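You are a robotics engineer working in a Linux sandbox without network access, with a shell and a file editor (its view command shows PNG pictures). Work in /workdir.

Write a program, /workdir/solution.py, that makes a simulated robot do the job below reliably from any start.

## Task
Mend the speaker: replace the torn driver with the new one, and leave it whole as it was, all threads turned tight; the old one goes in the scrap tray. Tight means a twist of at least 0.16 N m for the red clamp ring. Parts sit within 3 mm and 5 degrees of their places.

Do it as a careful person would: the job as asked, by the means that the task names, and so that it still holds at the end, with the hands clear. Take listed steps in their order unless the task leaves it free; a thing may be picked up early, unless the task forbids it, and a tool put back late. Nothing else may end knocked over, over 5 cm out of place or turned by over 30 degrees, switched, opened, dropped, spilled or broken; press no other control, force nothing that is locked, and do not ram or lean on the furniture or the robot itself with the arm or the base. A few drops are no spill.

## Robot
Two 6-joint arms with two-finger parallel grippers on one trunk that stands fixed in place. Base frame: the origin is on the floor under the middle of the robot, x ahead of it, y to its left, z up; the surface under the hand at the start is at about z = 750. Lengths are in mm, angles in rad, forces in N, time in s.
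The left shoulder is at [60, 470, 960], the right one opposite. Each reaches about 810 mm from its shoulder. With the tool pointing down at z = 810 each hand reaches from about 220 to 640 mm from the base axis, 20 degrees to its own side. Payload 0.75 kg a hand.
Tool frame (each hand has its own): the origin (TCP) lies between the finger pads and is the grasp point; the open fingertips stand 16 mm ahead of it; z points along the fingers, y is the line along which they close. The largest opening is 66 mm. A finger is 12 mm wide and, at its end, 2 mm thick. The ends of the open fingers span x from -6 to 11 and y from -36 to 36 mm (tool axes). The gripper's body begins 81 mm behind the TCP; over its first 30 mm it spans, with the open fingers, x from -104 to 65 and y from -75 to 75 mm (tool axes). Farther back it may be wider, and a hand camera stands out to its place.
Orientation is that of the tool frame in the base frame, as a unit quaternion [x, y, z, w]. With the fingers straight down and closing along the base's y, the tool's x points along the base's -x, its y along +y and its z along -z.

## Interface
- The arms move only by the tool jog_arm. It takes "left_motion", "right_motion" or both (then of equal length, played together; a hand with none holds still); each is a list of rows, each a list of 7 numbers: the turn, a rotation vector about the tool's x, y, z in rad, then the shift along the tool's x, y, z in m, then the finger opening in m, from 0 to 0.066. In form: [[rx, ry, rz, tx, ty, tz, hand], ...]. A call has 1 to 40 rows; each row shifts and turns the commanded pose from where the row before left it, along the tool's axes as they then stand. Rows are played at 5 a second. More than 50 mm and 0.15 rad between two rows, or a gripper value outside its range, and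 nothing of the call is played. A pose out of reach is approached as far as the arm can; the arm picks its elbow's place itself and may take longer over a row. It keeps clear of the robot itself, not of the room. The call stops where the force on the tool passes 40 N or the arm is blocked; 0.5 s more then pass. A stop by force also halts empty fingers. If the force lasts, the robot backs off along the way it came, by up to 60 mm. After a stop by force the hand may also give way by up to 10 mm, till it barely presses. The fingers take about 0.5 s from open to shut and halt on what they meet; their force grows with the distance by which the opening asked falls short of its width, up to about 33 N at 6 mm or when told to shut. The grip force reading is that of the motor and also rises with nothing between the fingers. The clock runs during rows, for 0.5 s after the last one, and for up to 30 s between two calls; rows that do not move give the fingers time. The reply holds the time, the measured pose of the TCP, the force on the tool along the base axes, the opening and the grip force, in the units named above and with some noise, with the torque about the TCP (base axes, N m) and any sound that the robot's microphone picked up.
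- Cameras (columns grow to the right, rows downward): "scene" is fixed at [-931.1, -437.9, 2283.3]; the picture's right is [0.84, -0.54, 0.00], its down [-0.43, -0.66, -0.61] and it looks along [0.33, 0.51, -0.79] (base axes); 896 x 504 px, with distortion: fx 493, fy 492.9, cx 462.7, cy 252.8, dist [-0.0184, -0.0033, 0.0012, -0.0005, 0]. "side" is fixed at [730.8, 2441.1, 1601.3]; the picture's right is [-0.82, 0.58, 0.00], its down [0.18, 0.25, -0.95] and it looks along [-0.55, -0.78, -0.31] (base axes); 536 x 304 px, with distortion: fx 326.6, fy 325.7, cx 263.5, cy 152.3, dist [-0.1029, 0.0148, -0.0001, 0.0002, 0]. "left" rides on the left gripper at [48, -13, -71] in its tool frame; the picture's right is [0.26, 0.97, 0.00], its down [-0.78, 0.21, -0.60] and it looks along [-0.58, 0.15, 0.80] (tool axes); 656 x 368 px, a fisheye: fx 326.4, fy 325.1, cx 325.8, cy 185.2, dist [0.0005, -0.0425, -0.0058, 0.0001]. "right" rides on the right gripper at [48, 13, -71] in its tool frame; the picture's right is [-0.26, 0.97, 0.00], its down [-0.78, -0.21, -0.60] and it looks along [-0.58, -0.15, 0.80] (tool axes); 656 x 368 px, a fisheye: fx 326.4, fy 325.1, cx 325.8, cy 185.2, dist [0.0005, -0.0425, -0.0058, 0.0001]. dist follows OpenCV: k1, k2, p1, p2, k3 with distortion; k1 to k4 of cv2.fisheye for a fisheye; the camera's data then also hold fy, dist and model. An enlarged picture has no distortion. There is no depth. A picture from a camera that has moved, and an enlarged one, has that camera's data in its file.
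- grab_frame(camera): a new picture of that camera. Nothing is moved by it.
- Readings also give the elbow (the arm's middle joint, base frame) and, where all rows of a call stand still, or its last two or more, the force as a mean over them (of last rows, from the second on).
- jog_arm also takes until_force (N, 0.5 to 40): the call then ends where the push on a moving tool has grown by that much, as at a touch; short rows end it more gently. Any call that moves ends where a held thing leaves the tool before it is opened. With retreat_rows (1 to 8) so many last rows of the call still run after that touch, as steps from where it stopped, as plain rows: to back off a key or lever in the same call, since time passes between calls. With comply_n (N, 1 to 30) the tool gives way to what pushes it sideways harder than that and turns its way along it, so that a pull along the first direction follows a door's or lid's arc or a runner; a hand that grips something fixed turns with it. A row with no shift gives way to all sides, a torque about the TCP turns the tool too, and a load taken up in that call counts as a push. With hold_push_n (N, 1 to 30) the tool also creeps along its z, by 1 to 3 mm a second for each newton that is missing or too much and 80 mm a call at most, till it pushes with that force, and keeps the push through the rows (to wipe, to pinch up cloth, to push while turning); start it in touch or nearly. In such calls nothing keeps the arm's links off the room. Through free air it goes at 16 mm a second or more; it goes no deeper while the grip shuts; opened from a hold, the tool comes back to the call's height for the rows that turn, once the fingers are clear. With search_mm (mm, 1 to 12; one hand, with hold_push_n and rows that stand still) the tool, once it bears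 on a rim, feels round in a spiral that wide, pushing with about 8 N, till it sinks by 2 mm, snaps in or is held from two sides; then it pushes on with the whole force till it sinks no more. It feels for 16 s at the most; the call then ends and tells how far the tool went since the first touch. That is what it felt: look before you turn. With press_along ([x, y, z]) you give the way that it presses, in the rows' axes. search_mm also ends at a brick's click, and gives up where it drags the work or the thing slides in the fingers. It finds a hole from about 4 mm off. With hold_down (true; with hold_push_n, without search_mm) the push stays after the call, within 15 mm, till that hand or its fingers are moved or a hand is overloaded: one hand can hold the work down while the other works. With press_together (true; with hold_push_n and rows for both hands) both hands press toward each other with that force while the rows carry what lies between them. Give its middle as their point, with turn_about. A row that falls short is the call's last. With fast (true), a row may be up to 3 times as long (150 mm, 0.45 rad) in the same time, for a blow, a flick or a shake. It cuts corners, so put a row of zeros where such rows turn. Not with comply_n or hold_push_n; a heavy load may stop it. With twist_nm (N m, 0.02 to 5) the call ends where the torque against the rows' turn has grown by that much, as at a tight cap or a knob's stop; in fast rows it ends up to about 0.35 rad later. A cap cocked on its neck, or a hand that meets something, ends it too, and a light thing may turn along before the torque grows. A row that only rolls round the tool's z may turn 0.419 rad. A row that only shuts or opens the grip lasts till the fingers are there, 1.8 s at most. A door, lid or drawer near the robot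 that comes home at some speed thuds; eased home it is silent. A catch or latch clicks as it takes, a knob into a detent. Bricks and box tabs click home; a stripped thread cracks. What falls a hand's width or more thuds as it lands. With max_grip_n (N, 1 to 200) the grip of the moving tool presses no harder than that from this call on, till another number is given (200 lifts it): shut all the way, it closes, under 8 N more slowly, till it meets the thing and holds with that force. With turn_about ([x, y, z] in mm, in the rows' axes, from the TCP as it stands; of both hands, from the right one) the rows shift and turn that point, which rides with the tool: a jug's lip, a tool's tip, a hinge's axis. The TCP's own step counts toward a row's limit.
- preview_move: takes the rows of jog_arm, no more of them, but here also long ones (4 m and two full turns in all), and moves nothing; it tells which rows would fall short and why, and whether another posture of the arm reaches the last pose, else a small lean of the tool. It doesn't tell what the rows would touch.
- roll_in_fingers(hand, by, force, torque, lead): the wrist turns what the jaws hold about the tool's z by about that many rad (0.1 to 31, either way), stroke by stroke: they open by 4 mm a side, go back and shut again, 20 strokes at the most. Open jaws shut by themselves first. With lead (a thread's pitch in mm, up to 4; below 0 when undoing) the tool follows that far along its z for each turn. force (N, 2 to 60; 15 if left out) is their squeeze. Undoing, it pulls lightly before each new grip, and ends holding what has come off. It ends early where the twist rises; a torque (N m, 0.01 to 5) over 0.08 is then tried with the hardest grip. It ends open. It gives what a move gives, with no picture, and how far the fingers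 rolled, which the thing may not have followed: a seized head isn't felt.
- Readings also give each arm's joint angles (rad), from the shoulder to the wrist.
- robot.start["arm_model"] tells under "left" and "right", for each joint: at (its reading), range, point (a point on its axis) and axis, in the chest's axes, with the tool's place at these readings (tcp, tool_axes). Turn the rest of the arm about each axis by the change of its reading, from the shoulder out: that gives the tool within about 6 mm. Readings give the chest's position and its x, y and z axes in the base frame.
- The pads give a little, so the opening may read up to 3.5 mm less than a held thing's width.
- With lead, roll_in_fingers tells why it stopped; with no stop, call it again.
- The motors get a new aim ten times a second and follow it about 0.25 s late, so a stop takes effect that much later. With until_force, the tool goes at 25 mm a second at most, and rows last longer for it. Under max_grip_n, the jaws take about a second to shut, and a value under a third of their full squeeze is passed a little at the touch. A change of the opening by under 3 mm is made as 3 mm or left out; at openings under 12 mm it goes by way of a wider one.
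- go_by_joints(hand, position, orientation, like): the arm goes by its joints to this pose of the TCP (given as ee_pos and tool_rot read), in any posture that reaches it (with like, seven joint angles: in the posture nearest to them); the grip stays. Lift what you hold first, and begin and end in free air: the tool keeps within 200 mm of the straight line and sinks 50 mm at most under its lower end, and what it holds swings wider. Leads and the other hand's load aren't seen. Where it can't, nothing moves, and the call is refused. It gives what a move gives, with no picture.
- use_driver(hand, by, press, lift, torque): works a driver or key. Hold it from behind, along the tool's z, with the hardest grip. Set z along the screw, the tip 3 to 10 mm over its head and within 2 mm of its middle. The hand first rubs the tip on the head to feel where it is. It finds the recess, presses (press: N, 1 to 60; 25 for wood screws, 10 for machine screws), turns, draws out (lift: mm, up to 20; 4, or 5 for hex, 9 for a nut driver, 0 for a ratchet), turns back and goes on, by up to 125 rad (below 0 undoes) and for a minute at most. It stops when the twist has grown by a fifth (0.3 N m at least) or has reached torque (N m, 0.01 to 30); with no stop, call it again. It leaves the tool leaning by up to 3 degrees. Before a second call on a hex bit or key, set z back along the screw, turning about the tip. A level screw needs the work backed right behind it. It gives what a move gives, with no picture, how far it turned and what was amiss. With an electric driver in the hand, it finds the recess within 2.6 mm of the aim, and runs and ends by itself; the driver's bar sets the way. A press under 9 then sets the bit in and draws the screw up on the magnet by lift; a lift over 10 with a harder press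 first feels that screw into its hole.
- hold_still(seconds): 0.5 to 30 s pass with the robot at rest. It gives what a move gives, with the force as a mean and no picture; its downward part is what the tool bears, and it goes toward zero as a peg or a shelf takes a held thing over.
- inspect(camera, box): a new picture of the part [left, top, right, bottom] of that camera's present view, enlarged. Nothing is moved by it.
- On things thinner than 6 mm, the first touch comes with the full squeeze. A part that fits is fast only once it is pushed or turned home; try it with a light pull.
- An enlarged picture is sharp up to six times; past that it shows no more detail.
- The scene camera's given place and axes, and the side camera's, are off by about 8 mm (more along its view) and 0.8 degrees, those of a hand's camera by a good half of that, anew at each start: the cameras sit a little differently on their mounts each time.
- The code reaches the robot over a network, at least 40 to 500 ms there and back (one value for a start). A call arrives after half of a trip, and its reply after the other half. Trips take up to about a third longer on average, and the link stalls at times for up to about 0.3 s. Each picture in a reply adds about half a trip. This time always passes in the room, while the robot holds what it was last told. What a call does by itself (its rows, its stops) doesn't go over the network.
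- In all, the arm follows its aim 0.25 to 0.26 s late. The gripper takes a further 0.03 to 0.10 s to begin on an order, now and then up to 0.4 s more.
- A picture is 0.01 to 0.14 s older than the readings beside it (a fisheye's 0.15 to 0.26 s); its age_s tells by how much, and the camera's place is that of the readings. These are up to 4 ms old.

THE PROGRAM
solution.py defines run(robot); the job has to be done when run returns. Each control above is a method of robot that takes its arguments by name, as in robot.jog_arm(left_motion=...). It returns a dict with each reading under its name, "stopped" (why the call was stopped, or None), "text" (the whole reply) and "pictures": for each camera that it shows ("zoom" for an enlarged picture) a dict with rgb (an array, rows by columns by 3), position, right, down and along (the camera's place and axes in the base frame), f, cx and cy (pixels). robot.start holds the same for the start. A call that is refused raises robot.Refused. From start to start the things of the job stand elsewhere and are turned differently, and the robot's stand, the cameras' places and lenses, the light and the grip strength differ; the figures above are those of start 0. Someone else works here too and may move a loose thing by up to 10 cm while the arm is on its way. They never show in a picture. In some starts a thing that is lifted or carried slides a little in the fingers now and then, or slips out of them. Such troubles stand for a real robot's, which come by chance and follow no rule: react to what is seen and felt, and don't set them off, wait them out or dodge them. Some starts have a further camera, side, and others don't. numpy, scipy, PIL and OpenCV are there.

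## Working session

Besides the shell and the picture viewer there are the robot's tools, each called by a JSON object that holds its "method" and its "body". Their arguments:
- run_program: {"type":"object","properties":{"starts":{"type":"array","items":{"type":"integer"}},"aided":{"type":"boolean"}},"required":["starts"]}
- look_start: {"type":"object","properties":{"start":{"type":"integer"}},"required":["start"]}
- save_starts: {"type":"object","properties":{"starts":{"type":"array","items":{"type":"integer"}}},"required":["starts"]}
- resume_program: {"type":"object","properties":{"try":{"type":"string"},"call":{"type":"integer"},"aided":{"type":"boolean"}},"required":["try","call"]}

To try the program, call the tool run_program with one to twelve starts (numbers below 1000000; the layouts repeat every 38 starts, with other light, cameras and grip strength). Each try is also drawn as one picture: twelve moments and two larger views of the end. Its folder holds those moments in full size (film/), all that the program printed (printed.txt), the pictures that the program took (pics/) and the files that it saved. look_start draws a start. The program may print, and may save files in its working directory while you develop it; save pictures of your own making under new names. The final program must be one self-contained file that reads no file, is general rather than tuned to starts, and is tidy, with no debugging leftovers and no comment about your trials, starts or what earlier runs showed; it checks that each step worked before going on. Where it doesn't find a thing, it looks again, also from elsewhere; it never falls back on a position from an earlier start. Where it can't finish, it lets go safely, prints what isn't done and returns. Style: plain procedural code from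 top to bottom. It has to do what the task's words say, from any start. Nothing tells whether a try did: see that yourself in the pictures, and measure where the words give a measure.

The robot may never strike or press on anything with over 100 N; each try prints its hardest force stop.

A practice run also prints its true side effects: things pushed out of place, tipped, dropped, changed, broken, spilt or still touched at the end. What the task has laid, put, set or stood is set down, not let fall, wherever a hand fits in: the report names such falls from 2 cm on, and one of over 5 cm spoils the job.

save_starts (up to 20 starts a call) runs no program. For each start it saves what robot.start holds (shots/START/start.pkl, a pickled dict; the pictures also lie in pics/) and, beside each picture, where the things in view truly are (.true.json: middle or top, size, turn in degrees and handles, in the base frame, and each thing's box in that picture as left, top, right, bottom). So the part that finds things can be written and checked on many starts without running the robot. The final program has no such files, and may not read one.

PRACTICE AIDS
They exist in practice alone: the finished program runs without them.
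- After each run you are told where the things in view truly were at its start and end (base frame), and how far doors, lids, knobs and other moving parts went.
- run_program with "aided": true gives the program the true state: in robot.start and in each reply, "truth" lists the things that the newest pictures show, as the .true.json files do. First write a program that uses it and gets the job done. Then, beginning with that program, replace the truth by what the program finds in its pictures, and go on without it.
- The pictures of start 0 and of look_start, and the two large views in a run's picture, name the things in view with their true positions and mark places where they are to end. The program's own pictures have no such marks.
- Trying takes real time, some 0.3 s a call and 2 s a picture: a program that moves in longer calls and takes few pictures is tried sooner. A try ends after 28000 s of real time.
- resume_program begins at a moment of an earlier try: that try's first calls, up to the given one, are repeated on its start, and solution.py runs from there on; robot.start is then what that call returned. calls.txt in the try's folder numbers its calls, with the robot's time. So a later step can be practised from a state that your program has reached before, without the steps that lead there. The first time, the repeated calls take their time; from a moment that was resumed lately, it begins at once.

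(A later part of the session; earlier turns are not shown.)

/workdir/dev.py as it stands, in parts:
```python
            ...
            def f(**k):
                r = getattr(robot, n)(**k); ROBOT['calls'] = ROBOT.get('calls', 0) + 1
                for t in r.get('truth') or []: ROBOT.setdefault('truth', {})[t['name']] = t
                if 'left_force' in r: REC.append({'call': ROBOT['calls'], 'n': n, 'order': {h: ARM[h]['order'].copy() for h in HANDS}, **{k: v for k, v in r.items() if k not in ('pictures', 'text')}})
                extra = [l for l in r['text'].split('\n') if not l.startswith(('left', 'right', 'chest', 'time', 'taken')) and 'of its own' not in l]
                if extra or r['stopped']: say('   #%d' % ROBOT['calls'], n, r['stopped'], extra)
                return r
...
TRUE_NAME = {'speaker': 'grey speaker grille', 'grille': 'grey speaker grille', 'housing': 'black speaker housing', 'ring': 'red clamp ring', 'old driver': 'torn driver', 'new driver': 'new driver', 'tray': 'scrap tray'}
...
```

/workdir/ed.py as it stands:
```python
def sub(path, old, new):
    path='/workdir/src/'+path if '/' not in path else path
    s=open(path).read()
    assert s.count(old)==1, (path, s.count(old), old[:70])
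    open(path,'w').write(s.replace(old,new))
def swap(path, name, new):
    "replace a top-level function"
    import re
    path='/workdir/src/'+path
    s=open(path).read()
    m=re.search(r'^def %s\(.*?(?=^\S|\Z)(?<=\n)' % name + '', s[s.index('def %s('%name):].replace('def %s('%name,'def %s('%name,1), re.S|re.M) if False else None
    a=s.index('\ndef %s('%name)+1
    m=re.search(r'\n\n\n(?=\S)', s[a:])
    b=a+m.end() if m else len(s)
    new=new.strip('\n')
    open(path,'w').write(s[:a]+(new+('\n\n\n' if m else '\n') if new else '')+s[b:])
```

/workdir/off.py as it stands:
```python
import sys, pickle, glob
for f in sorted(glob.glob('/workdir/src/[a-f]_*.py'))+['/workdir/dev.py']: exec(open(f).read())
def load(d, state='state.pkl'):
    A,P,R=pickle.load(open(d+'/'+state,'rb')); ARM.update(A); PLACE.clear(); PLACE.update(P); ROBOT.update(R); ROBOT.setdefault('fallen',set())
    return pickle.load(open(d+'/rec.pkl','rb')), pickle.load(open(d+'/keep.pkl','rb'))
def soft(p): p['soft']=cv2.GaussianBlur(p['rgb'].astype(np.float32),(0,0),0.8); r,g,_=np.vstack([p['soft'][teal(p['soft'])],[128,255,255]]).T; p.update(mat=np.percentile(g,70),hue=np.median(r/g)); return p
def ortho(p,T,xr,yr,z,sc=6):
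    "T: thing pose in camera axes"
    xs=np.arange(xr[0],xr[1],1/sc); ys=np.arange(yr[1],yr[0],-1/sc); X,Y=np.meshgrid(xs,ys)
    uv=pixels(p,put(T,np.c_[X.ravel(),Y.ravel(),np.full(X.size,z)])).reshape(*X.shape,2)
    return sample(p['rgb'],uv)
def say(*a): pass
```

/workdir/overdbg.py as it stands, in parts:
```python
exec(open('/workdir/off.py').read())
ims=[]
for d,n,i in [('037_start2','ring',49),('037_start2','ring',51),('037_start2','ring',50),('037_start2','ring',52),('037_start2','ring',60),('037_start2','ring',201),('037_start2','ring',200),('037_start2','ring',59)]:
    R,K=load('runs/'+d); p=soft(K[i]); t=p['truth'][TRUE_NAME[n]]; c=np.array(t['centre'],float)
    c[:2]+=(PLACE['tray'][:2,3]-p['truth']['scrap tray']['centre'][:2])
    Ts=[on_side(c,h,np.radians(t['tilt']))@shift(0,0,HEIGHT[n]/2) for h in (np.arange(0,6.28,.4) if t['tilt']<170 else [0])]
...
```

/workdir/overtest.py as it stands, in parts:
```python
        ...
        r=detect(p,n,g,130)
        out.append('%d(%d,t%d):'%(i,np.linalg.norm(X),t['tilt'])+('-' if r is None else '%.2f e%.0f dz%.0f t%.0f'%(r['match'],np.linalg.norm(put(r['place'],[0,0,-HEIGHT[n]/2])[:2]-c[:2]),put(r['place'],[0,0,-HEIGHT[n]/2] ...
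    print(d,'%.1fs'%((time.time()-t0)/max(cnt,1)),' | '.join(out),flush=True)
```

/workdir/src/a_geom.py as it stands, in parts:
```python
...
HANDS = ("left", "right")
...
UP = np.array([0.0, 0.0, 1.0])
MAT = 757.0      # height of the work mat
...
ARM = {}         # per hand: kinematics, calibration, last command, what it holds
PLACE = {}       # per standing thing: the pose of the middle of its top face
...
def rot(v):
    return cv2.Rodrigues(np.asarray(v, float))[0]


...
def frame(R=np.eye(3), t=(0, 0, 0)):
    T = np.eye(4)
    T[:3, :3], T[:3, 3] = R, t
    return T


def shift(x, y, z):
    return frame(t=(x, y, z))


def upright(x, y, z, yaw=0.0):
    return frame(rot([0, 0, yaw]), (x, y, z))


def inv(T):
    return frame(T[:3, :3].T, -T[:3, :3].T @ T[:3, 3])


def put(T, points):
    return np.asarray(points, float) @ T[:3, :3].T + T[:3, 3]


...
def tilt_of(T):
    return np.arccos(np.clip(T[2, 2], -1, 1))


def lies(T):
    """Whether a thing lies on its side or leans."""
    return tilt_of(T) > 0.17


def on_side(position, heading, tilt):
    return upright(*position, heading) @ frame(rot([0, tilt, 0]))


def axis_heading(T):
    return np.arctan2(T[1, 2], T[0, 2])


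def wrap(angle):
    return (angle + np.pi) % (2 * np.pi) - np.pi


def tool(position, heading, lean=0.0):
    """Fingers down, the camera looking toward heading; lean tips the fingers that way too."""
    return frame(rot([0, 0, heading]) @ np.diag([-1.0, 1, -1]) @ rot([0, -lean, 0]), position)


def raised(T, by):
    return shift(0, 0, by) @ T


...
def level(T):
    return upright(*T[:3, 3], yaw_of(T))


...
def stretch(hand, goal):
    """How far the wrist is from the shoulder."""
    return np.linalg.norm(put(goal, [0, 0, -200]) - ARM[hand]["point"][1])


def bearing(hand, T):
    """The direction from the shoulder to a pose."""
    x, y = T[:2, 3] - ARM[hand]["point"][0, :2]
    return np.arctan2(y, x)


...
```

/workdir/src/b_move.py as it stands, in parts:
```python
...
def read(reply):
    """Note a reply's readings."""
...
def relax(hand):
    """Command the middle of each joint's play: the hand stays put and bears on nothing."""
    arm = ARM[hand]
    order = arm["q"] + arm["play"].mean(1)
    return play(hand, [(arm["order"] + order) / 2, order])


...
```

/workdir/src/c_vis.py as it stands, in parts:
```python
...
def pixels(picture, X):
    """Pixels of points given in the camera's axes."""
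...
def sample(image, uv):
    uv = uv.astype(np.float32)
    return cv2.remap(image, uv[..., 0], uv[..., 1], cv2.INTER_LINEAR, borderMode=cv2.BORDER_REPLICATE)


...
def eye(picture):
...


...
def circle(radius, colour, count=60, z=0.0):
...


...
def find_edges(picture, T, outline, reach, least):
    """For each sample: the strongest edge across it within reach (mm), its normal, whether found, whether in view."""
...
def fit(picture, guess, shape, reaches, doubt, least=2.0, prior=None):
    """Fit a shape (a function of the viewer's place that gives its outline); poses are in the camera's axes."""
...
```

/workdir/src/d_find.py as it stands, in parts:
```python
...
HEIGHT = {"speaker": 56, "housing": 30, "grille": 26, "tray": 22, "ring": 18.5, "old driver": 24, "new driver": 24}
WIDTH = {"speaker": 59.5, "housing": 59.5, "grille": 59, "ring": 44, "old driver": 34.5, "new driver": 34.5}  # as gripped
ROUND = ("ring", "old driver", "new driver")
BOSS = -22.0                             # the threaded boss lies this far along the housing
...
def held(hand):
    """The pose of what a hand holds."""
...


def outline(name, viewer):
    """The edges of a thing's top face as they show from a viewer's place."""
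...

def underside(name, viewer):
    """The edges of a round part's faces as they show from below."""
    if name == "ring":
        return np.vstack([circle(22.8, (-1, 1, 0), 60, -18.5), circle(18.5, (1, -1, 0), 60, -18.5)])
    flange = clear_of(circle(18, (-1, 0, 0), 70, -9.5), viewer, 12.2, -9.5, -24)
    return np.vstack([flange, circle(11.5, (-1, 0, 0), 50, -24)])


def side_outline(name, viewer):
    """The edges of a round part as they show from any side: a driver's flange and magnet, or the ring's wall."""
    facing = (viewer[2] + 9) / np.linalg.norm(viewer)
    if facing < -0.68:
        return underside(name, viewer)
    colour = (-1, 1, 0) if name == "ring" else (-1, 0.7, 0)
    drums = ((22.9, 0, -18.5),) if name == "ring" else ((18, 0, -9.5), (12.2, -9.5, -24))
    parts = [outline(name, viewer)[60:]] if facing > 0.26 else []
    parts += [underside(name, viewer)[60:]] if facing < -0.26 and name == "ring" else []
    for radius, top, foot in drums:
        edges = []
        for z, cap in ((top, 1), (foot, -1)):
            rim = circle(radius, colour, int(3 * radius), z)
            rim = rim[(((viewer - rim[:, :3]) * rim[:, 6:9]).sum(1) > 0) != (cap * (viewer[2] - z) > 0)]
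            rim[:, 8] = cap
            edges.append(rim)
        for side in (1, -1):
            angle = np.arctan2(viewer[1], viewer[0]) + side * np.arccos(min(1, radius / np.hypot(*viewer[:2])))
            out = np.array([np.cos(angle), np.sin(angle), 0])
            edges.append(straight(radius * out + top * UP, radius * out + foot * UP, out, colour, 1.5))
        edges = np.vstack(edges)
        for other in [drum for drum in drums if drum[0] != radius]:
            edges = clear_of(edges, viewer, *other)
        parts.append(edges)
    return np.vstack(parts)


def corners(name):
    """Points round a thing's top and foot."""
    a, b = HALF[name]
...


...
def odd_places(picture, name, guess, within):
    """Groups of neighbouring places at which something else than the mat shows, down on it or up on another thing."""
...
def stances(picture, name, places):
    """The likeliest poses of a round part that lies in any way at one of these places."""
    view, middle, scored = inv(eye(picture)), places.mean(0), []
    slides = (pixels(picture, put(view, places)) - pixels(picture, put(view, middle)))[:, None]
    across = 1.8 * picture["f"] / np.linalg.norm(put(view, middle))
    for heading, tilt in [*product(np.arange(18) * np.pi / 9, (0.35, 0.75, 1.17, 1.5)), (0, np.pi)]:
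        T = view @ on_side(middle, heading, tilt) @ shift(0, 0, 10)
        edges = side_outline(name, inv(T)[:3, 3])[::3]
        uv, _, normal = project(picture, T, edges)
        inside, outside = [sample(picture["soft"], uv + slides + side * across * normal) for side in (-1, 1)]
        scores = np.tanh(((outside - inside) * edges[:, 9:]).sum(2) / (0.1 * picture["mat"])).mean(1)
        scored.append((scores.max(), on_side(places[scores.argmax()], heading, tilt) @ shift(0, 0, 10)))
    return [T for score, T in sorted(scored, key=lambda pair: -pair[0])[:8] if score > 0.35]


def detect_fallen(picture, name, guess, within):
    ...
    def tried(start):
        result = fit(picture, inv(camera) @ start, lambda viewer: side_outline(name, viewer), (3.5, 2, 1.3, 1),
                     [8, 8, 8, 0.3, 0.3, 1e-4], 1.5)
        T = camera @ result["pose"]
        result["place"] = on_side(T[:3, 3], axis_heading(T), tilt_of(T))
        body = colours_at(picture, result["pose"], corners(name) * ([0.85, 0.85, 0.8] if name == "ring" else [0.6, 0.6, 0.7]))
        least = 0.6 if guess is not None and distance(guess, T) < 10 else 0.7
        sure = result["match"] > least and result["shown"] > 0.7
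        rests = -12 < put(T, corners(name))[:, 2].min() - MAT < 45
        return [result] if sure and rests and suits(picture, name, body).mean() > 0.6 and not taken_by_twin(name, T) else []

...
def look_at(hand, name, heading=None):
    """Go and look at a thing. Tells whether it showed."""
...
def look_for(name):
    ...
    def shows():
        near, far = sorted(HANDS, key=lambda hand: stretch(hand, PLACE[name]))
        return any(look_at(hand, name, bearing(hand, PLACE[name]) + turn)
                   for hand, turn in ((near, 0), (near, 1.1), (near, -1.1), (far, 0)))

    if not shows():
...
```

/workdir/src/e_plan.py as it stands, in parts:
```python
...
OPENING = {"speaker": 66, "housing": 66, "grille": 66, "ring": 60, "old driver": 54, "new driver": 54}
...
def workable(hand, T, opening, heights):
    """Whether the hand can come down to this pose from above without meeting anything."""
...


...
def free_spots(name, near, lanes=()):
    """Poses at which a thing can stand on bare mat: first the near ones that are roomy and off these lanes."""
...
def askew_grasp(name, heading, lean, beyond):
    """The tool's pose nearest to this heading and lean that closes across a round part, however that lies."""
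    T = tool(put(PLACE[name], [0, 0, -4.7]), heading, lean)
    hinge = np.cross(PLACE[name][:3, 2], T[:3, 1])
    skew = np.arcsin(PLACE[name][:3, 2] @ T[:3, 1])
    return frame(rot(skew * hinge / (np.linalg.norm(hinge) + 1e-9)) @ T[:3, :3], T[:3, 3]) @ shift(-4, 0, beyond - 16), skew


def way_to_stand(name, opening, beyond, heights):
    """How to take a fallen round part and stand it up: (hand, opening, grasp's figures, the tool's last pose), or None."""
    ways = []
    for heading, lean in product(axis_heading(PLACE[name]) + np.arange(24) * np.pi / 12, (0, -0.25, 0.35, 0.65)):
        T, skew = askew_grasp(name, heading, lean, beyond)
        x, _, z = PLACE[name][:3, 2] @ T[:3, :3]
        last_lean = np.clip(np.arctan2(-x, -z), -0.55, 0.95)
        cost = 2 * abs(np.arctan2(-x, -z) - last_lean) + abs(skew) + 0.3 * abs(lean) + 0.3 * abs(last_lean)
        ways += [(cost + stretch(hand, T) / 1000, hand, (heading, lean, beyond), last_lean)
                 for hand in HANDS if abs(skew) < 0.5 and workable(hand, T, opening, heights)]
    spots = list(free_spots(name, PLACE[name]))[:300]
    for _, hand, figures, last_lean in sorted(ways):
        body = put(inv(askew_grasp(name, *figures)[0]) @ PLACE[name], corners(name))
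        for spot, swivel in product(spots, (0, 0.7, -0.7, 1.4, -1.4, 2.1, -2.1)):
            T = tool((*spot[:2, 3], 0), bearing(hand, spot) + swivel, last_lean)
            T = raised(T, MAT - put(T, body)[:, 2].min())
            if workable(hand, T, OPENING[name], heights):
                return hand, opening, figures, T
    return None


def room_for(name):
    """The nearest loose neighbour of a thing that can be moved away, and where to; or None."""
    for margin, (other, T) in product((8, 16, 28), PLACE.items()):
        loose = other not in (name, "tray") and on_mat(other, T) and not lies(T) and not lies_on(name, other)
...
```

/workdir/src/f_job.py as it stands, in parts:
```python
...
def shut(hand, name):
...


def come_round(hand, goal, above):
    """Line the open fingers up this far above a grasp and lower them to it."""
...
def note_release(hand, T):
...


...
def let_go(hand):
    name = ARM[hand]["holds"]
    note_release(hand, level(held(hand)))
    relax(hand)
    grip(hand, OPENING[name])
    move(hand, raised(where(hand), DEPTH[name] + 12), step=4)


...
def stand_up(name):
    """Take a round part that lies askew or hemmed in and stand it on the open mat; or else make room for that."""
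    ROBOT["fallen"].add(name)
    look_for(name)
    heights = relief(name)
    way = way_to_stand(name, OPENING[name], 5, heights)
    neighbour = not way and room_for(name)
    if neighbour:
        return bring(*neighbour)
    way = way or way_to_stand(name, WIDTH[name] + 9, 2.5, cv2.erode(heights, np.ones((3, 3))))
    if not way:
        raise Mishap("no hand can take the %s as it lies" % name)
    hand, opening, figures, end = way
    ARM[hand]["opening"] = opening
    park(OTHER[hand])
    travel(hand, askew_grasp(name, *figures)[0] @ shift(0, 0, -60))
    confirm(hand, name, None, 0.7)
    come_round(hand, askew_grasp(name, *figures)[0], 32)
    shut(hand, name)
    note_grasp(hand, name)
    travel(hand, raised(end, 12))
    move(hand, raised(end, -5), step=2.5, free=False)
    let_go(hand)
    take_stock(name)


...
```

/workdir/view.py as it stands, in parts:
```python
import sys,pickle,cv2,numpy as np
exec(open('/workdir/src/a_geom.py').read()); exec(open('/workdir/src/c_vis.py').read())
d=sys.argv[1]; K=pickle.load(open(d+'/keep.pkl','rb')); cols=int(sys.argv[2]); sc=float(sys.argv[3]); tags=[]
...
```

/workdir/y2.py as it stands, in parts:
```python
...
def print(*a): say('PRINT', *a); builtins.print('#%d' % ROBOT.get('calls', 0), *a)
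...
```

View /tmp/m.png

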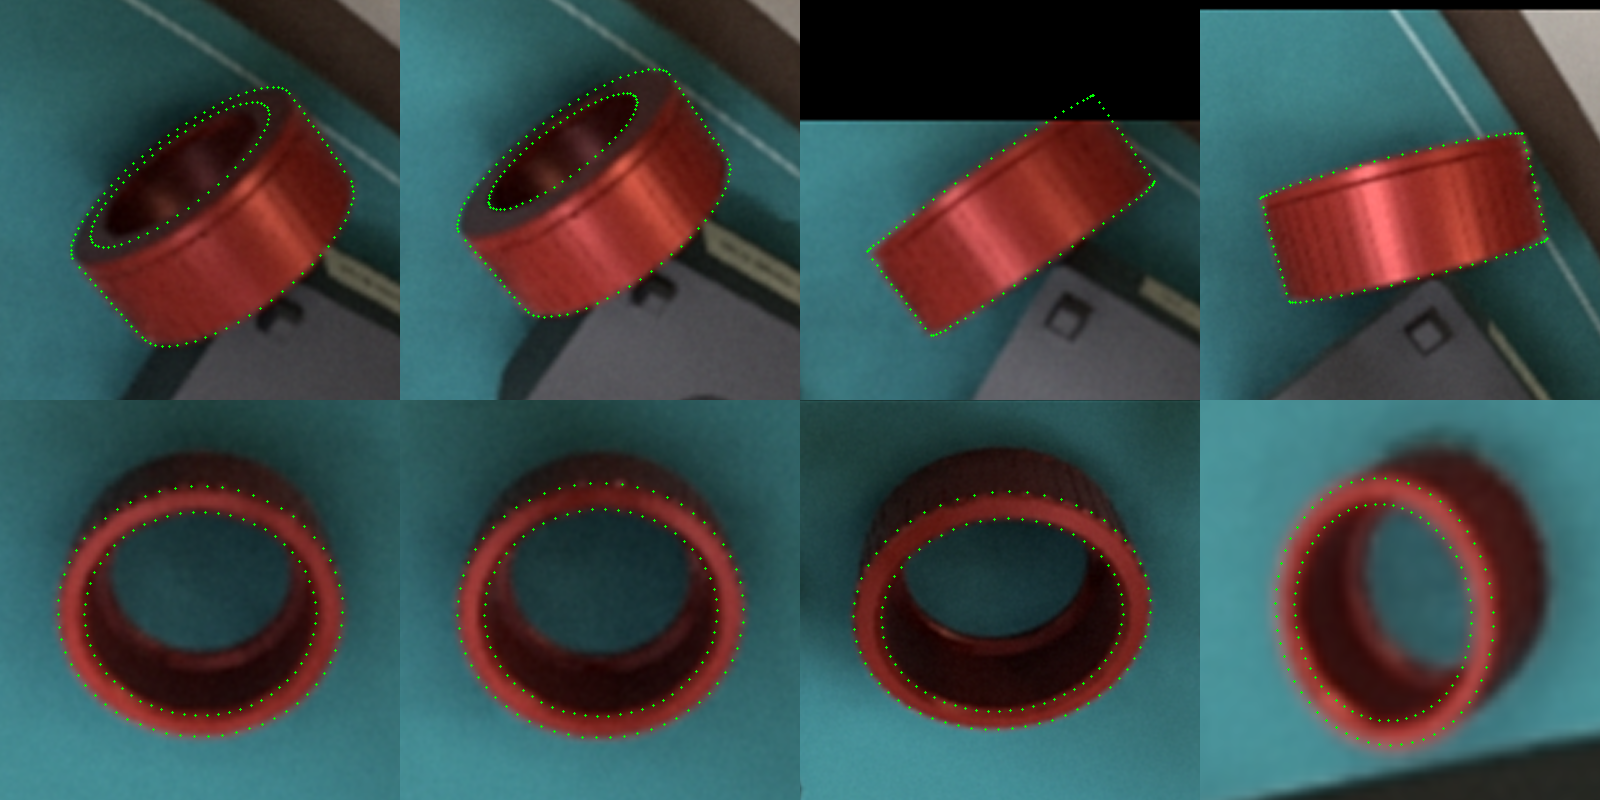

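```bash
cd /workdir; python - <<'E'
from ed import *
sub('d_find.py','circle(18.5, (1, -1, 0), 60, -18.5)','circle(18.5, (1, 0, 0), 60, -18.5)')
sub('d_find.py','''    parts = [outline(name, viewer)[60:]] if facing > 0.26 else []
''','''    parts = [circle(15.8, (1, 0, 0) if name == "ring" else (0.33, 0.33, 0.33))] if facing > 0.26 else []
''')
E
cat > d1.py <<'E'
exec(open('/workdir/off.py').read())
n='ring'
for d,i in [('037_start2',60),('037_start2',201),('037_start2',49),('037_start2',51)]:
    R,K=load('runs/'+d); p=soft(K[i]); t=p['truth'][TRUE_NAME[n]]; c=np.array(t['centre'],float); c[:2]+=(PLACE['tray'][:2,3]-p['truth']['scrap tray']['centre'][:2])
    g=upright(c[0],c[1],775.5); print(d,i)
    for P in odd_places(p,n,g,130):
        if np.linalg.norm(P-c,axis=1).min()>14: continue
        out=[]
        for T in stances(p,n,P):
            r=fit(p,inv(eye(p))@T,lambda v:side_outline(n,v),(3.5,2,1.3,1),[8,8,8,.3,.3,1e-4],1.5); T2=eye(p)@r['pose']
            out.append('t%.0f e%.0f>%.2f t%.0f h%.0f'%(np.degrees(tilt_of(T)),np.linalg.norm(put(T,[0,0,-9])-c),r['match'],np.degrees(tilt_of(T2)),np.degrees(axis_heading(T2))))
        print('  ',len(P),out)
E
timeout 300 python d1.py
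```

```text
037_start2 60
   35 ['t20 e17>0.25 t22 h36', 't20 e17>0.24 t22 h22', 't20 e16>0.26 t22 h64', 't20 e16>0.28 t20 h12', 't67 e14>0.17 t65 h42', 't67 e15>0.22 t68 h64', 't67 e14>0.18 t59 h20', 't67 e14>0.26 t58 h1']
   90 ['t86 e14>0.17 t88 h-22', 't67 e12>0.21 t64 h-20', 't86 e12>0.24 t84 h-59', 't20 e12>0.53 t12 h-146', 't86 e15>0.13 t82 h145', 't67 e13>0.27 t57 h4', 't86 e15>0.20 t79 h-39', 't43 e12>0.32 t41 h0']
   161 ['t20 e9>0.51 t19 h-151', 't20 e8>0.46 t14 h-127', 't20 e9>0.52 t19 h-146', 't20 e9>0.32 t16 h172', 't20 e9>0.39 t7 h93', 't43 e8>0.43 t35 h-179', 't180 e8>0.73 t178 h26', 't43 e8>0.36 t38 h-156']
   285 ['t43 e8>0.34 t34 h-140', 't20 e8>0.47 t13 h-144', 't43 e7>0.38 t37 h-155', 't86 e7>0.45 t82 h-145', 't20 e8>0.45 t13 h-141', 't20 e8>0.21 t18 h-161', 't43 e8>0.40 t37 h-122', 't67 e7>0.39 t69 h-138']
037_start2 201
   31 ['t67 e13>0.15 t67 h18', 't20 e14>0.21 t24 h27', 't20 e14>0.28 t19 h17', 't67 e10>0.20 t59 h41', 't20 e13>0.26 t22 h70', 't20 e13>0.30 t20 h9', 't67 e11>0.25 t63 h60', 't20 e13>0.25 t23 h57']
   87 ['t20 e10>0.45 t12 h-129', 't86 e13>0.20 t79 h-39', 't86 e13>0.16 t84 h144', 't20 e10>0.32 t13 h-161', 't86 e11>0.18 t81 h159', 't67 e9>0.20 t66 h-21', 't86 e13>0.20 t91 h-22', 't86 e13>0.15 t92 h116']
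   162 ['t20 e8>0.42 t18 h-149', 't20 e7>0.45 t12 h-147', 't20 e8>0.43 t12 h170', 't20 e8>0.38 t16 h100', 't43 e7>0.45 t33 h178', 't20 e7>0.38 t13 h67', 't180 e6>0.74 t179 h-43', 't20 e8>0.38 t19 h-57']
   283 ['t20 e7>0.45 t12 h-146', 't67 e6>0.36 t71 h-139', 't43 e7>0.34 t39 h-141', 't67 e6>0.43 t66 h-159', 't43 e7>0.35 t29 h178', 't43 e7>0.37 t40 h143', 't20 e7>0.52 t17 h-142', 't43 e7>0.36 t39 h-155']
037_start2 49
   112 ['t20 e13>0.20 t26 h113']
   281 ['t67 e8>0.36 t72 h-107', 't67 e8>0.33 t73 h-116', 't67 e9>0.21 t79 h59', 't86 e10>0.55 t85 h-110', 't86 e9>0.17 t83 h97', 't86 e9>0.47 t91 h68', 't86 e9>0.55 t86 h-112', 't67 e9>0.15 t70 h100']
037_start2 51
   113 ['t20 e13>0.19 t26 h121', 't20 e13>0.20 t24 h122', 't20 e13>0.24 t25 h124', 't67 e19>0.29 t70 h-19', 't20 e13>0.11 t25 h-147', 't20 e13>0.31 t37 h110', 't86 e18>0.24 t89 h-174']
   277 ['t86 e8>0.54 t89 h72', 't86 e9>0.45 t88 h-113', 't86 e8>0.18 t86 h-86', 't67 e9>0.33 t60 h93', 't67 e8>0.36 t71 h-109', 't67 e8>0.34 t72 h-118', 't86 e9>0.16 t86 h98', 't86 e8>0.47 t89 h-105']
```

```bash
cd /workdir; cat > d1.py <<'E'
exec(open('/workdir/off.py').read())
n='ring'; ims=[]
R,K=load('runs/037_start2')
for i in (49,51):
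    p=soft(K[i]); T=on_side([316.2,-150.4,781.8],np.radians(-108),np.pi/2)
    r=fit(p,inv(eye(p))@T,lambda v:side_outline(n,v)[60:],(3.5,2,1.3,1),[8,8,8,.3,.3,1e-4],1.5); print(r['match'],(eye(p)@r['pose'])[:3,3],np.degrees(axis_heading(eye(p)@r['pose'])))
    im=ortho(p,r['pose'],(-30,30),(-30,30),0,8)[:,:,::-1].copy()
    for rad in (15.8,18.5,22.9): 
        for a in np.arange(0,6.28,.2): cv2.circle(im,(int(240+8*rad*np.cos(a)),int(240+8*rad*np.sin(a))),1,(0,255,0),-1)
    ims.append(im)
    for col in ((1,0,0),(.33,.33,.33),(0,1,0),(1,-1,0)):
        for rad in (15,15.8,18.5):
            o=circle(rad,col); e,nr,f,iv=find_edges(p,r['pose'],o,1,1.5); res=((pixels(p,put(r['pose'],o[:,:3]))-e)*nr).sum(1)
            print(col,rad,'found %.2f close %.2f'%(f.mean(),(f&(abs(res)<1)).mean()),end=' | ')
        print()
cv2.imwrite('/tmp/m.png',np.hstack(ims))
E
timeout 300 python d1.py
```

```text
0.9456521739130435 [ 316.13 -150.33  782.49] -107.86977168522814
(1, 0, 0) 15 found 0.72 close 0.25 | (1, 0, 0) 15.8 found 0.58 close 0.43 | (1, 0, 0) 18.5 found 0.17 close 0.00 | 
(0.33, 0.33, 0.33) 15 found 0.83 close 0.47 | (0.33, 0.33, 0.33) 15.8 found 0.83 close 0.77 | (0.33, 0.33, 0.33) 18.5 found 0.40 close 0.02 | 
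(0, 1, 0) 15 found 0.75 close 0.37 | (0, 1, 0) 15.8 found 0.75 close 0.65 | (0, 1, 0) 18.5 found 0.45 close 0.03 | 
(1, -1, 0) 15 found 0.08 close 0.00 | (1, -1, 0) 15.8 found 0.08 close 0.00 | (1, -1, 0) 18.5 found 0.00 close 0.00 | 
0.8804347826086957 [ 315.67 -150.66  782.09] -107.98883137764507
(1, 0, 0) 15 found 0.70 close 0.30 | (1, 0, 0) 15.8 found 0.67 close 0.52 | (1, 0, 0) 18.5 found 0.27 close 0.00 | 
(0.33, 0.33, 0.33) 15 found 0.73 close 0.43 | (0.33, 0.33, 0.33) 15.8 found 0.68 close 0.62 | (0.33, 0.33, 0.33) 18.5 found 0.45 close 0.00 | 
(0, 1, 0) 15 found 0.72 close 0.47 | (0, 1, 0) 15.8 found 0.78 close 0.72 | (0, 1, 0) 18.5 found 0.48 close 0.00 | 
(1, -1, 0) 15 found 0.15 close 0.00 | (1, -1, 0) 15.8 found 0.15 close 0.00 | (1, -1, 0) 18.5 found 0.02 close 0.00 | 
```

View /tmp/m.png

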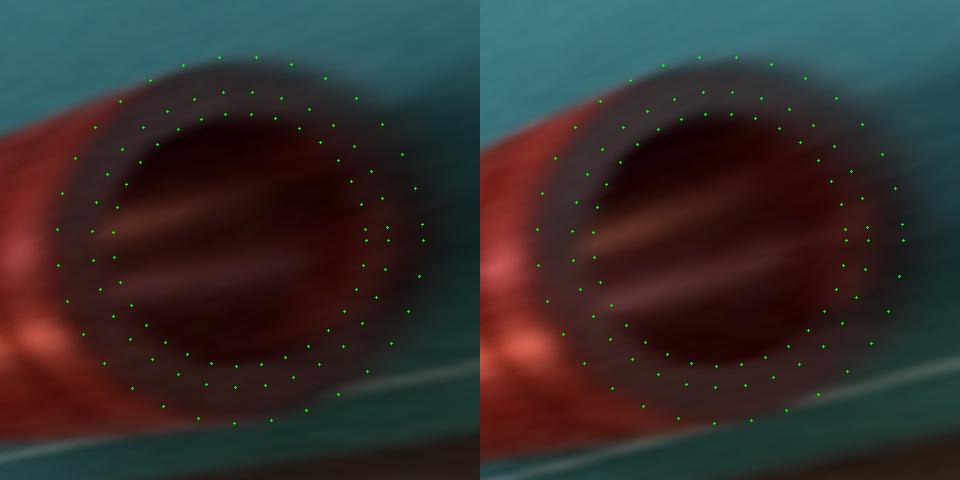

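```bash
cd /workdir; python - <<'E'
from ed import *
sub('d_find.py','circle(18.5, (1, 0, 0), 60, -18.5)','circle(18.5, (1, -1, 0), 60, -18.5)')
sub('d_find.py','''    facing = (viewer[2] + 9) / np.linalg.norm(viewer)
    if facing < -0.68:
        return underside(name, viewer)
''','''    if facing(viewer) < -0.68:
        return underside(name, viewer)
''')
sub('d_find.py','''    parts = [circle(15.8, (1, 0, 0) if name == "ring" else (0.33, 0.33, 0.33))] if facing > 0.26 else []
    parts += [underside(name, viewer)[60:]] if facing < -0.26 and name == "ring" else []
''','''    parts = [outline(name, viewer)[60:]] if facing(viewer) > (0.68 if name == "ring" else 0.26) else []
''')
sub('d_find.py','def underside(name, viewer):','''def facing(viewer):
    """How squarely a round part's top faces a viewer; below 0, its foot does."""
    return (viewer[2] + 9) / np.linalg.norm(viewer)


def underside(name, viewer):''')
sub('d_find.py','''    return [T for score, T in sorted(scored, key=lambda pair: -pair[0])[:8] if score > 0.35]
''','''    return [T for score, T in sorted(scored[:-1], key=lambda pair: -pair[0])[:8] + scored[-1:] if score > 0.35]


def ends_sorted(picture, T, guess):
    """A fallen ring's pose, turned over if need be: its bore is narrower at the top than at the foot."""
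    over = T @ shift(0, 0, -HEIGHT["ring"]) @ frame(rot([0, np.pi, 0]))
    view = inv(eye(picture))
    if abs(facing(inv(view @ T)[:3, 3])) < 0.2:
        return over if guess is not None and guess[:3, 2] @ T[:3, 2] < 0 else T
    near, far = (T, over) if facing(inv(view @ T)[:3, 3]) > 0 else (over, T)
    bands = [sample(picture["soft"], pixels(picture, put(view @ near, circle(radius, UP)[:, :3]))[None]) for radius in (14.3, 17.2, 20.3)]
    narrow, wide = np.median(np.abs(np.diff(bands, axis=0)).sum(3), axis=(1, 2))
    return near if narrow > wide else far
''')
sub('d_find.py','''        T = camera @ result["pose"]
        result["place"] = on_side''','''        T = camera @ result["pose"]
        T = ends_sorted(picture, T, guess) if name == "ring" else T
        result["place"] = on_side''')
sub('d_find.py','''        return any(look_at(hand, name, bearing(hand, PLACE[name]) + turn)
                   for hand, turn in ((near, 0), (near, 1.1), (near, -1.1), (far, 0)))
''','''        endways = lies(PLACE[name]) * np.clip(wrap(2 * (axis_heading(PLACE[name]) - bearing(near, PLACE[name]))) / 2, -1, 1)
        return any(look_at(hand, name, bearing(hand, PLACE[name]) + turn)
                   for hand, turn in ((near, endways), (near, 1.1), (near, -1.1), (far, 0)))
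''')
E
sed -i "s/t%.0f'%(r\['match'\]/t%.0f h%.0f'%(r['match']/; s/np.degrees(tilt_of(r\['place'\]))))/np.degrees(tilt_of(r['place'])),np.degrees(axis_heading(r['place']))))/" overtest.py
(timeout 550 python overtest.py 4 5 > /tmp/a.txt 2>&1 &  timeout 550 python overtest.py 6 7 8 > /tmp/b.txt 2>&1; wait); cat /tmp/a.txt /tmp/b.txt
```

```text
037_start2 3.9s 49(168,t90):0.93 e8 dz1 t91 h-108 | 50(190,t90):0.86 e7 dz0 t90 h72 | 51(168,t90):0.93 e7 dz1 t91 h-108 | 52(149,t90):0.87 e7 dz1 t89 h72 | 53(186,t180):0.91 e4 dz4 t179 h-68 | 54(188,t180):0.93 e6 dz5 t179 h-50 | 55(193,t180):0.88 e6 dz4 t179 h-7 | 56(213,t180):0.97 e6 dz3 t180 h6 | 59(411,t180):0.80 e5 dz-0 t171 h-57 | 60(188,t180):0.89 e5 dz4 t179 h-8 | 61(187,t180):0.93 e6 dz4 t179 h-1 | 62(189,t180):0.92 e6 dz4 t179 h16
037_start2 3.2s 198(318,t180):0.80 e3 dz5 t178 h-158 | 199(394,t180):0.97 e7 dz6 t0 h0 | 200(120,t180):0.72 e5 dz3 t179 h22 | 201(184,t180):0.91 e5 dz4 t179 h-38
037_start36 2.6s 52(205,t180):0.88 e4 dz3 t180 h-82
037_start36 2.5s 84(183,t180):0.91 e4 dz3 t179 h-41 | 85(138,t180):0.84 e6 dz3 t179 h165 | 86(181,t180):0.87 e4 dz3 t180 h-136 | 87(142,t180):0.88 e5 dz3 t178 h-130 | 88(185,t180):0.93 e4 dz3 t180 h134 | 89(212,t180):0.91 e7 dz3 t179 h-164 | 91(189,t180):0.93 e4 dz4 t180 h141 | 92(179,t180):0.91 e5 dz3 t180 h-61
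037_start3 1.8s 45(107,t1):0.93 e7 dz-0 t0 h0 | 46(181,t35):0.89 e7 dz1 t35 h-3 | 48(182,t35):0.84 e7 dz1 t35 h-3 | 49(157,t35):0.95 e6 dz2 t36 h-2 | 50(193,t0):0.93 e6 dz2 t0 h0 | 52(194,t0):0.93 e6 dz2 t0 h0 | 53(137,t0):0.90 e6 dz2 t0 h0 | 54(103,t0):0.89 e6 dz1 t0 h0 | 55(192,t0):0.94 e6 dz1 t0 h0
```

```bash
cd /workdir; python - <<'E'
from ed import *
sub('d_find.py','circle(22.8, (-1, 1, 0), 60, -18.5), circle(18.5, (1, -1, 0), 60, -18.5)','circle(23.2, (-1, 1, 0), 60, -18.5), circle(18.8, (1, -1, 0), 60, -18.5)')
E
sed -n '737,812p' runs/037_start5/log.txt | grep -v "moved [lr]\|settled" | cut -c1-170 | head -50; python hist.py 037_start5 560 640 grille housing | awk '{k=$5 $6 $7 $9; if (k!=p) print; p=k}'; cat rel.py
```

```text
DROP grille [443.0 -108.0 841.7 y-74]
PRINT Once more: DROPPED the grille
#572 t1236 > clear_hands
#574       grip 66 r [ 442.  -106.1  841.9]  lead [ -1 -25 -11   2   5   1] F [-1.0, -1.6, -1.9] T [0.19, -0.12, -0.01] w 66.0 0.1
#575 t1240 >> anchor right
#577 t1248 >> take_stock grille
#577 t1248 >>> look_for grille
      detect grille pic 124 None 
      see grille 0.0 true [508.0, -86.0, 770.0] top [757.0, 783.0] yaw -74.0 tilt 180 | err [-65.04 -22.01] -0.1
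      detect grille pic 125 None 
      see grille 0.0 true [508.0, -86.0, 770.0] top [757.0, 783.0] yaw -74.0 tilt 180 | err [-65.04 -22.01] -0.1
      detect grille pic 126 None 
      see grille 0.0 true [508.0, -86.0, 770.0] top [757.0, 783.0] yaw -74.0 tilt 180 | err [-65.04 -22.01] -0.1
      detect grille pic 127 None 
      see grille 0.0 true [508.0, -86.0, 770.0] top [757.0, 783.0] yaw -74.0 tilt 180 | err [-65.04 -22.01] -0.1
#586 t1292 >>>> locate grille
      detect grille pic 128 None 
      detect grille pic 129 None 
      detect grille pic 130 None 
      detect grille pic 131 None 
      detect grille pic 132 None 
      detect grille pic 133 None 
      detect grille pic 134 None 
      detect grille pic 135 None 
      detect grille pic 136 None 
      detect grille pic 137 0.94 0.69 [600.4 -170.4 830.9 y-91] moved [103.06 134.43  47.89]
      detect grille pic 138 None 
      see grille 0.0 true [508.0, -86.0, 770.0] top [757.0, 783.0] yaw -74.0 tilt 180 | err [ 92.43 -84.43] -16.9
      detect grille pic 139 None 
      see grille 0.0 true [508.0, -86.0, 770.0] top [757.0, 783.0] yaw -74.0 tilt 180 | err [ 92.43 -84.43] -16.9
      detect grille pic 140 None 
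      see grille 0.0 true [508.0, -86.0, 770.0] top [757.0, 783.0] yaw -74.0 tilt 180 | err [ 92.43 -84.43] -16.9
      detect grille pic 141 None 
      see grille 0.0 true [508.0, -86.0, 770.0] top [757.0, 783.0] yaw -74.0 tilt 180 | err [ 92.43 -84.43] -16.9
#618 t1432 > refit_grille
#618 t1432 >> next_leg grille [410.1 -110.0 815.0 y-75] (0.00)
#618 t1432 >> look_for tray
      detect tray pic 142 1.00 1.00 [467.6 -262.7 779.9 y-90] moved [ 0.18 -0.15  0.02]
      see tray 1.0 true [469.0, -265.0, 768.0] top [757.0, 779.0] yaw -90.0 tilt 0 | err [-1.44  2.32] 0.4
#621 t1448 >> look_for housing
      detect housing pic 143 1.00 0.94 [408.9 -109.7 788.7 y-75] moved [-0.52 -1.09 -0.26]
      see housing 1.0 true [411.0, -112.0, 777.0] top [757.0, 797.0] yaw -75.0 tilt 0 | err [-2.05  2.25] 0.5
#623 t1452 >> look_for grille
      detect grille pic 144 None 
      see grille 0.0 true [508.0, -86.0, 770.0] top [757.0, 783.0] yaw -74.0 tilt 180 | err [ 92.43 -84.43] -16.9
      detect grille pic 145 None 
      see grille 0.0 true [508.0, -86.0, 770.0] top [757.0, 783.0] yaw -74.0 tilt 180 | err [ 92.43 -84.43] -16.9
      detect grille pic 146 None 
      see grille 0.0 true [508.0, -86.0, 770.0] top [757.0, 783.0] yaw -74.0 tilt 180 | err [ 92.43 -84.43] -16.9
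      detect grille pic 147 None 
121 #562 r housing [411, -112, 777] y-75.0 t0 | grille [504, -107, 770] y-73.0 t0
def show_relief(names=(), sc=3, pts=None):
    h=relief(*names); im=cv2.applyColorMap(np.uint8(np.clip(h*5,0,255)),cv2.COLORMAP_VIRIDIS)[::-1,::-1]
    im=cv2.resize(im,None,fx=sc,fy=sc,interpolation=cv2.INTER_NEAREST)
    px=lambda x,y:(int((AREA[3]-y-2)/4*sc),int((AREA[1]-x-2)/4*sc))
    for n,T in PLACE.items():
        cv2.polylines(im,[cv2.convexHull(np.int32([px(*p[:2]) for p in put(T,corners(n))]))],True,(255,255,255),1); cv2.putText(im,n[:3],px(*T[:2,3]),0,.35,(0,0,255),1)
    for p in pts if pts is not None else []: cv2.circle(im,px(*p[:2]),1,(0,0,255),-1)
    return im
```

```bash
cd /workdir; grep -h "slipped out" runs/0[23]*/log.txt | grep PRINT | sort | uniq -c; for d in runs/029_* runs/031_* runs/034_* runs/036_* runs/037_*; do n=$(grep -c "PRINT.*slipped out" $d/log.txt); [ $n -gt 0 ] && echo -n "${d#runs/}:$n "; done; echo; ls -d runs/029_* runs/031_* runs/034_* runs/036_* runs/037_* | wc -l; grep -B6 "PRINT.*slipped out" runs/037_start{0,2,5}/log.txt | grep -E ">>|PRINT|moved" | cut -c1-150 | head -30
```

```text
      7 PRINT Once more: the new driver slipped out of the fingers
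      6 PRINT Once more: the old driver slipped out of the fingers
      5 PRINT Once more: the ring slipped out of the fingers
029_start1:1 029_start2:1 031_start10:2 031_start7:1 034_start21:2 036_start25:1 036_start30:1 036_start31:2 036_start34:1 037_start0:2 037_start2:1 037_start28:1 037_start5:1 
48
runs/037_start0/log.txt-      detect housing pic 29 0.76 0.47 [362.9 73.0 788.7 y-83] moved [-0.07  2.28  0.07]
runs/037_start0/log.txt:PRINT Once more: the ring slipped out of the fingers
runs/037_start0/log.txt-#302 t603 >> set_down left [346.0 188.0 781.0 y15]
runs/037_start0/log.txt-#302 t603 >>> carry left [352.2 135.2 781.3 y12]
runs/037_start0/log.txt-#303       moved l [372.5 -57.5 804.8] err [-1.44  2.04 -7.32] [0.69 0.53 0.05] lead [  0 -52 -22  -2   7   0] F [0.5, -0.4, -
runs/037_start0/log.txt:PRINT Once more: the new driver slipped out of the fingers
runs/037_start2/log.txt-#367 t815 >> carry right [425.1 -203.1 787.6 y-131]
runs/037_start2/log.txt-#368       moved r [ 347.8 -260.6  824.9] err [0.07 1.17 0.41] [0.14 0.06 0.1 ] lead [ -1 -39 -11  -3   5   2] F [-0.7, 1.2, -
runs/037_start2/log.txt:PRINT Once more: the old driver slipped out of the fingers
runs/037_start5/log.txt-#284 t633 >> set_down left [382.0 -4.0 781.0 y-24]
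runs/037_start5/log.txt-#284 t633 >>> carry left [396.0 29.6 781.3 y-21]
runs/037_start5/log.txt-#285       moved l [474.3 215.7 795.4] err [-1.36  0.41 -4.91] [0.31 0.33 0.03] lead [  0 -48 -14   1   5   0] F [-0.6, 0.2, -
runs/037_start5/log.txt:PRINT Once more: the new driver slipped out of the fingers
```

```bash
cd /workdir; python - <<'E'
from ed import *
sub('a_geom.py','def on_side(position','''def overturned(T):
    return tilt_of(T) > 2.3


def on_side(position''')
sub('d_find.py','''WIDTH = {"speaker": 59.5, "housing": 59.5, "grille": 59, "ring": 44, "old driver": 34.5, "new driver": 34.5}  # as gripped
''','''WIDTH = {"speaker": 59.5, "housing": 59.5, "grille": 59, "ring": 44, "old driver": 34.5, "new driver": 34.5,
         "magnet": 23}                   # as they read in the fingers
''')
sub('e_plan.py','''    T = tool(put(PLACE[name], [0, 0, -4.7]), heading, lean)
''','''    T = tool(put(PLACE[name], [0, 0, 4 - HEIGHT[name] if overturned(PLACE[name]) else -4.7]), heading, lean)
''')
swap('e_plan.py','way_to_stand','''def way_to_stand(name, opening, beyond, heights):
    """How to take a fallen round part and stand it up: (hand, opening, grasp's figures, the tool's last pose), or None.

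    One grasp turns it by a quarter turn at most; an overturned part is first laid on its side."""
    ways = []
    for heading, lean in product(axis_heading(PLACE[name]) + np.arange(24) * np.pi / 12, (0, -0.25, 0.35, 0.65, -0.5, 0.9)):
        T, skew = askew_grasp(name, heading, lean, beyond)
        x, _, z = PLACE[name][:3, 2] @ T[:3, :3]
        last_lean = np.clip(np.arctan2(-x, -z), -0.55, 0.95)
        left_over = abs(np.arctan2(-x, -z) - last_lean)
        cost = 2 * left_over + abs(skew) + 0.3 * abs(lean) + 0.3 * abs(last_lean)
        if abs(skew) < 0.5 and left_over < 1.9:
            ways += [(cost + stretch(hand, T) / 1000, hand, (heading, lean, beyond), last_lean) for hand in HANDS
                     if workable(hand, T, opening, heights) and workable(hand, T @ shift(0, 0, -60), opening, heights)]
    spots = list(free_spots(name, PLACE[name]))[:300]
    for _, hand, figures, last_lean in sorted(ways):
        body = put(inv(askew_grasp(name, *figures)[0]) @ PLACE[name], corners(name))
        for spot, swivel in product(spots, (0, 0.7, -0.7, 1.4, -1.4, 2.1, -2.1)):
            T = tool((*spot[:2, 3], 0), bearing(hand, spot) + swivel, last_lean)
            T = raised(T, MAT - put(T, body)[:, 2].min())
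            if workable(hand, T, OPENING[name], heights):
                return hand, opening, figures, T
    return None
''')
sub('f_job.py','''    name = ARM[hand]["holds"]
    note_release(hand, level(held(hand)))
    relax(hand)
''','''    name, T = ARM[hand]["holds"], held(hand)
    note_release(hand, T if tilt_of(T) > 1.2 else level(T))
    relax(hand)
''')
sub('f_job.py','''    come_round(hand, askew_grasp(name, *figures)[0], 32)
    shut(hand, name)
''','''    come_round(hand, askew_grasp(name, *figures)[0], 32)
    shut(hand, "magnet" if name != "ring" and overturned(PLACE[name]) else name)
''')
E
cat mc.py
```

```text
exec(open('/workdir/off.py').read())
import time,collections
rng=np.random.default_rng(int(sys.argv[1])); tally=collections.Counter(); t0=time.time()
runs=[d for d in sorted(glob.glob('runs/03[46]_start*')) if len(glob.glob(d+'/cp*.pkl'))>=6]
while time.time()-t0<float(sys.argv[2]):
    d=runs[rng.integers(len(runs))]; cps=sorted(glob.glob(d+'/cp*.pkl'),key=lambda s:int(s.split('cp')[-1][:-4]))
    k=rng.integers(3); name=('old driver','new driver','ring')[k]
    A,P,R=pickle.load(open(cps[2+k],'rb')); ARM.update(A); PLACE.clear(); PLACE.update(P); ROBOT.update(R); ROBOT['fallen']={name}
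    a,b=PLACE[name],seat_of(name); PLACE.pop(name); h=cv2.erode(relief(),np.ones((3,3)))
    for _ in range(200):
        c=between(a,b,rng.uniform())[:3,3]+rng.normal(0,25,3); tilt=rng.choice([0,1.17,1.17,0.45]) if k<2 else rng.choice([0,0,0.25,1.57])
        T=on_side(c,rng.uniform(-3.14,3.14),tilt); T=raised(T,MAT-put(T,corners(name)*[1,1,1])[:,2].min()+(-3 if tilt==1.17 else 0))
        if (h*footprint(name,T,-2)).max()<=(9 if 0<tilt<.5 else 0): break
    PLACE[name]=T; steps=[]
    if not lies(T) and can_take(name): tally['plain']+=1; continue
    for _ in range(4):
        H=relief(name)
        if way_to_stand(name,OPENING[name],5,H): steps.append('take'); break
        n=room_for(name)
        if n: steps.append(n[0][:3]); PLACE[n[0]]=n[1]; [PLACE.pop(r) for r in list(PLACE) if n[0]=='housing' and r!=name and 'driver' in r and 790<PLACE[r][2,3]]; continue
        steps.append('tight' if way_to_stand(name,WIDTH[name]+9,2.5,cv2.erode(H,np.ones((3,3)))) else 'FAIL'); break
    tally[' '.join(steps)]+=1
    if steps[-1] not in('take','tight'): print(d[5:],name,brief(T),'tilt %.2f'%tilt,steps,'tray',brief(PLACE['tray']),flush=True)
print(dict(tally))
```

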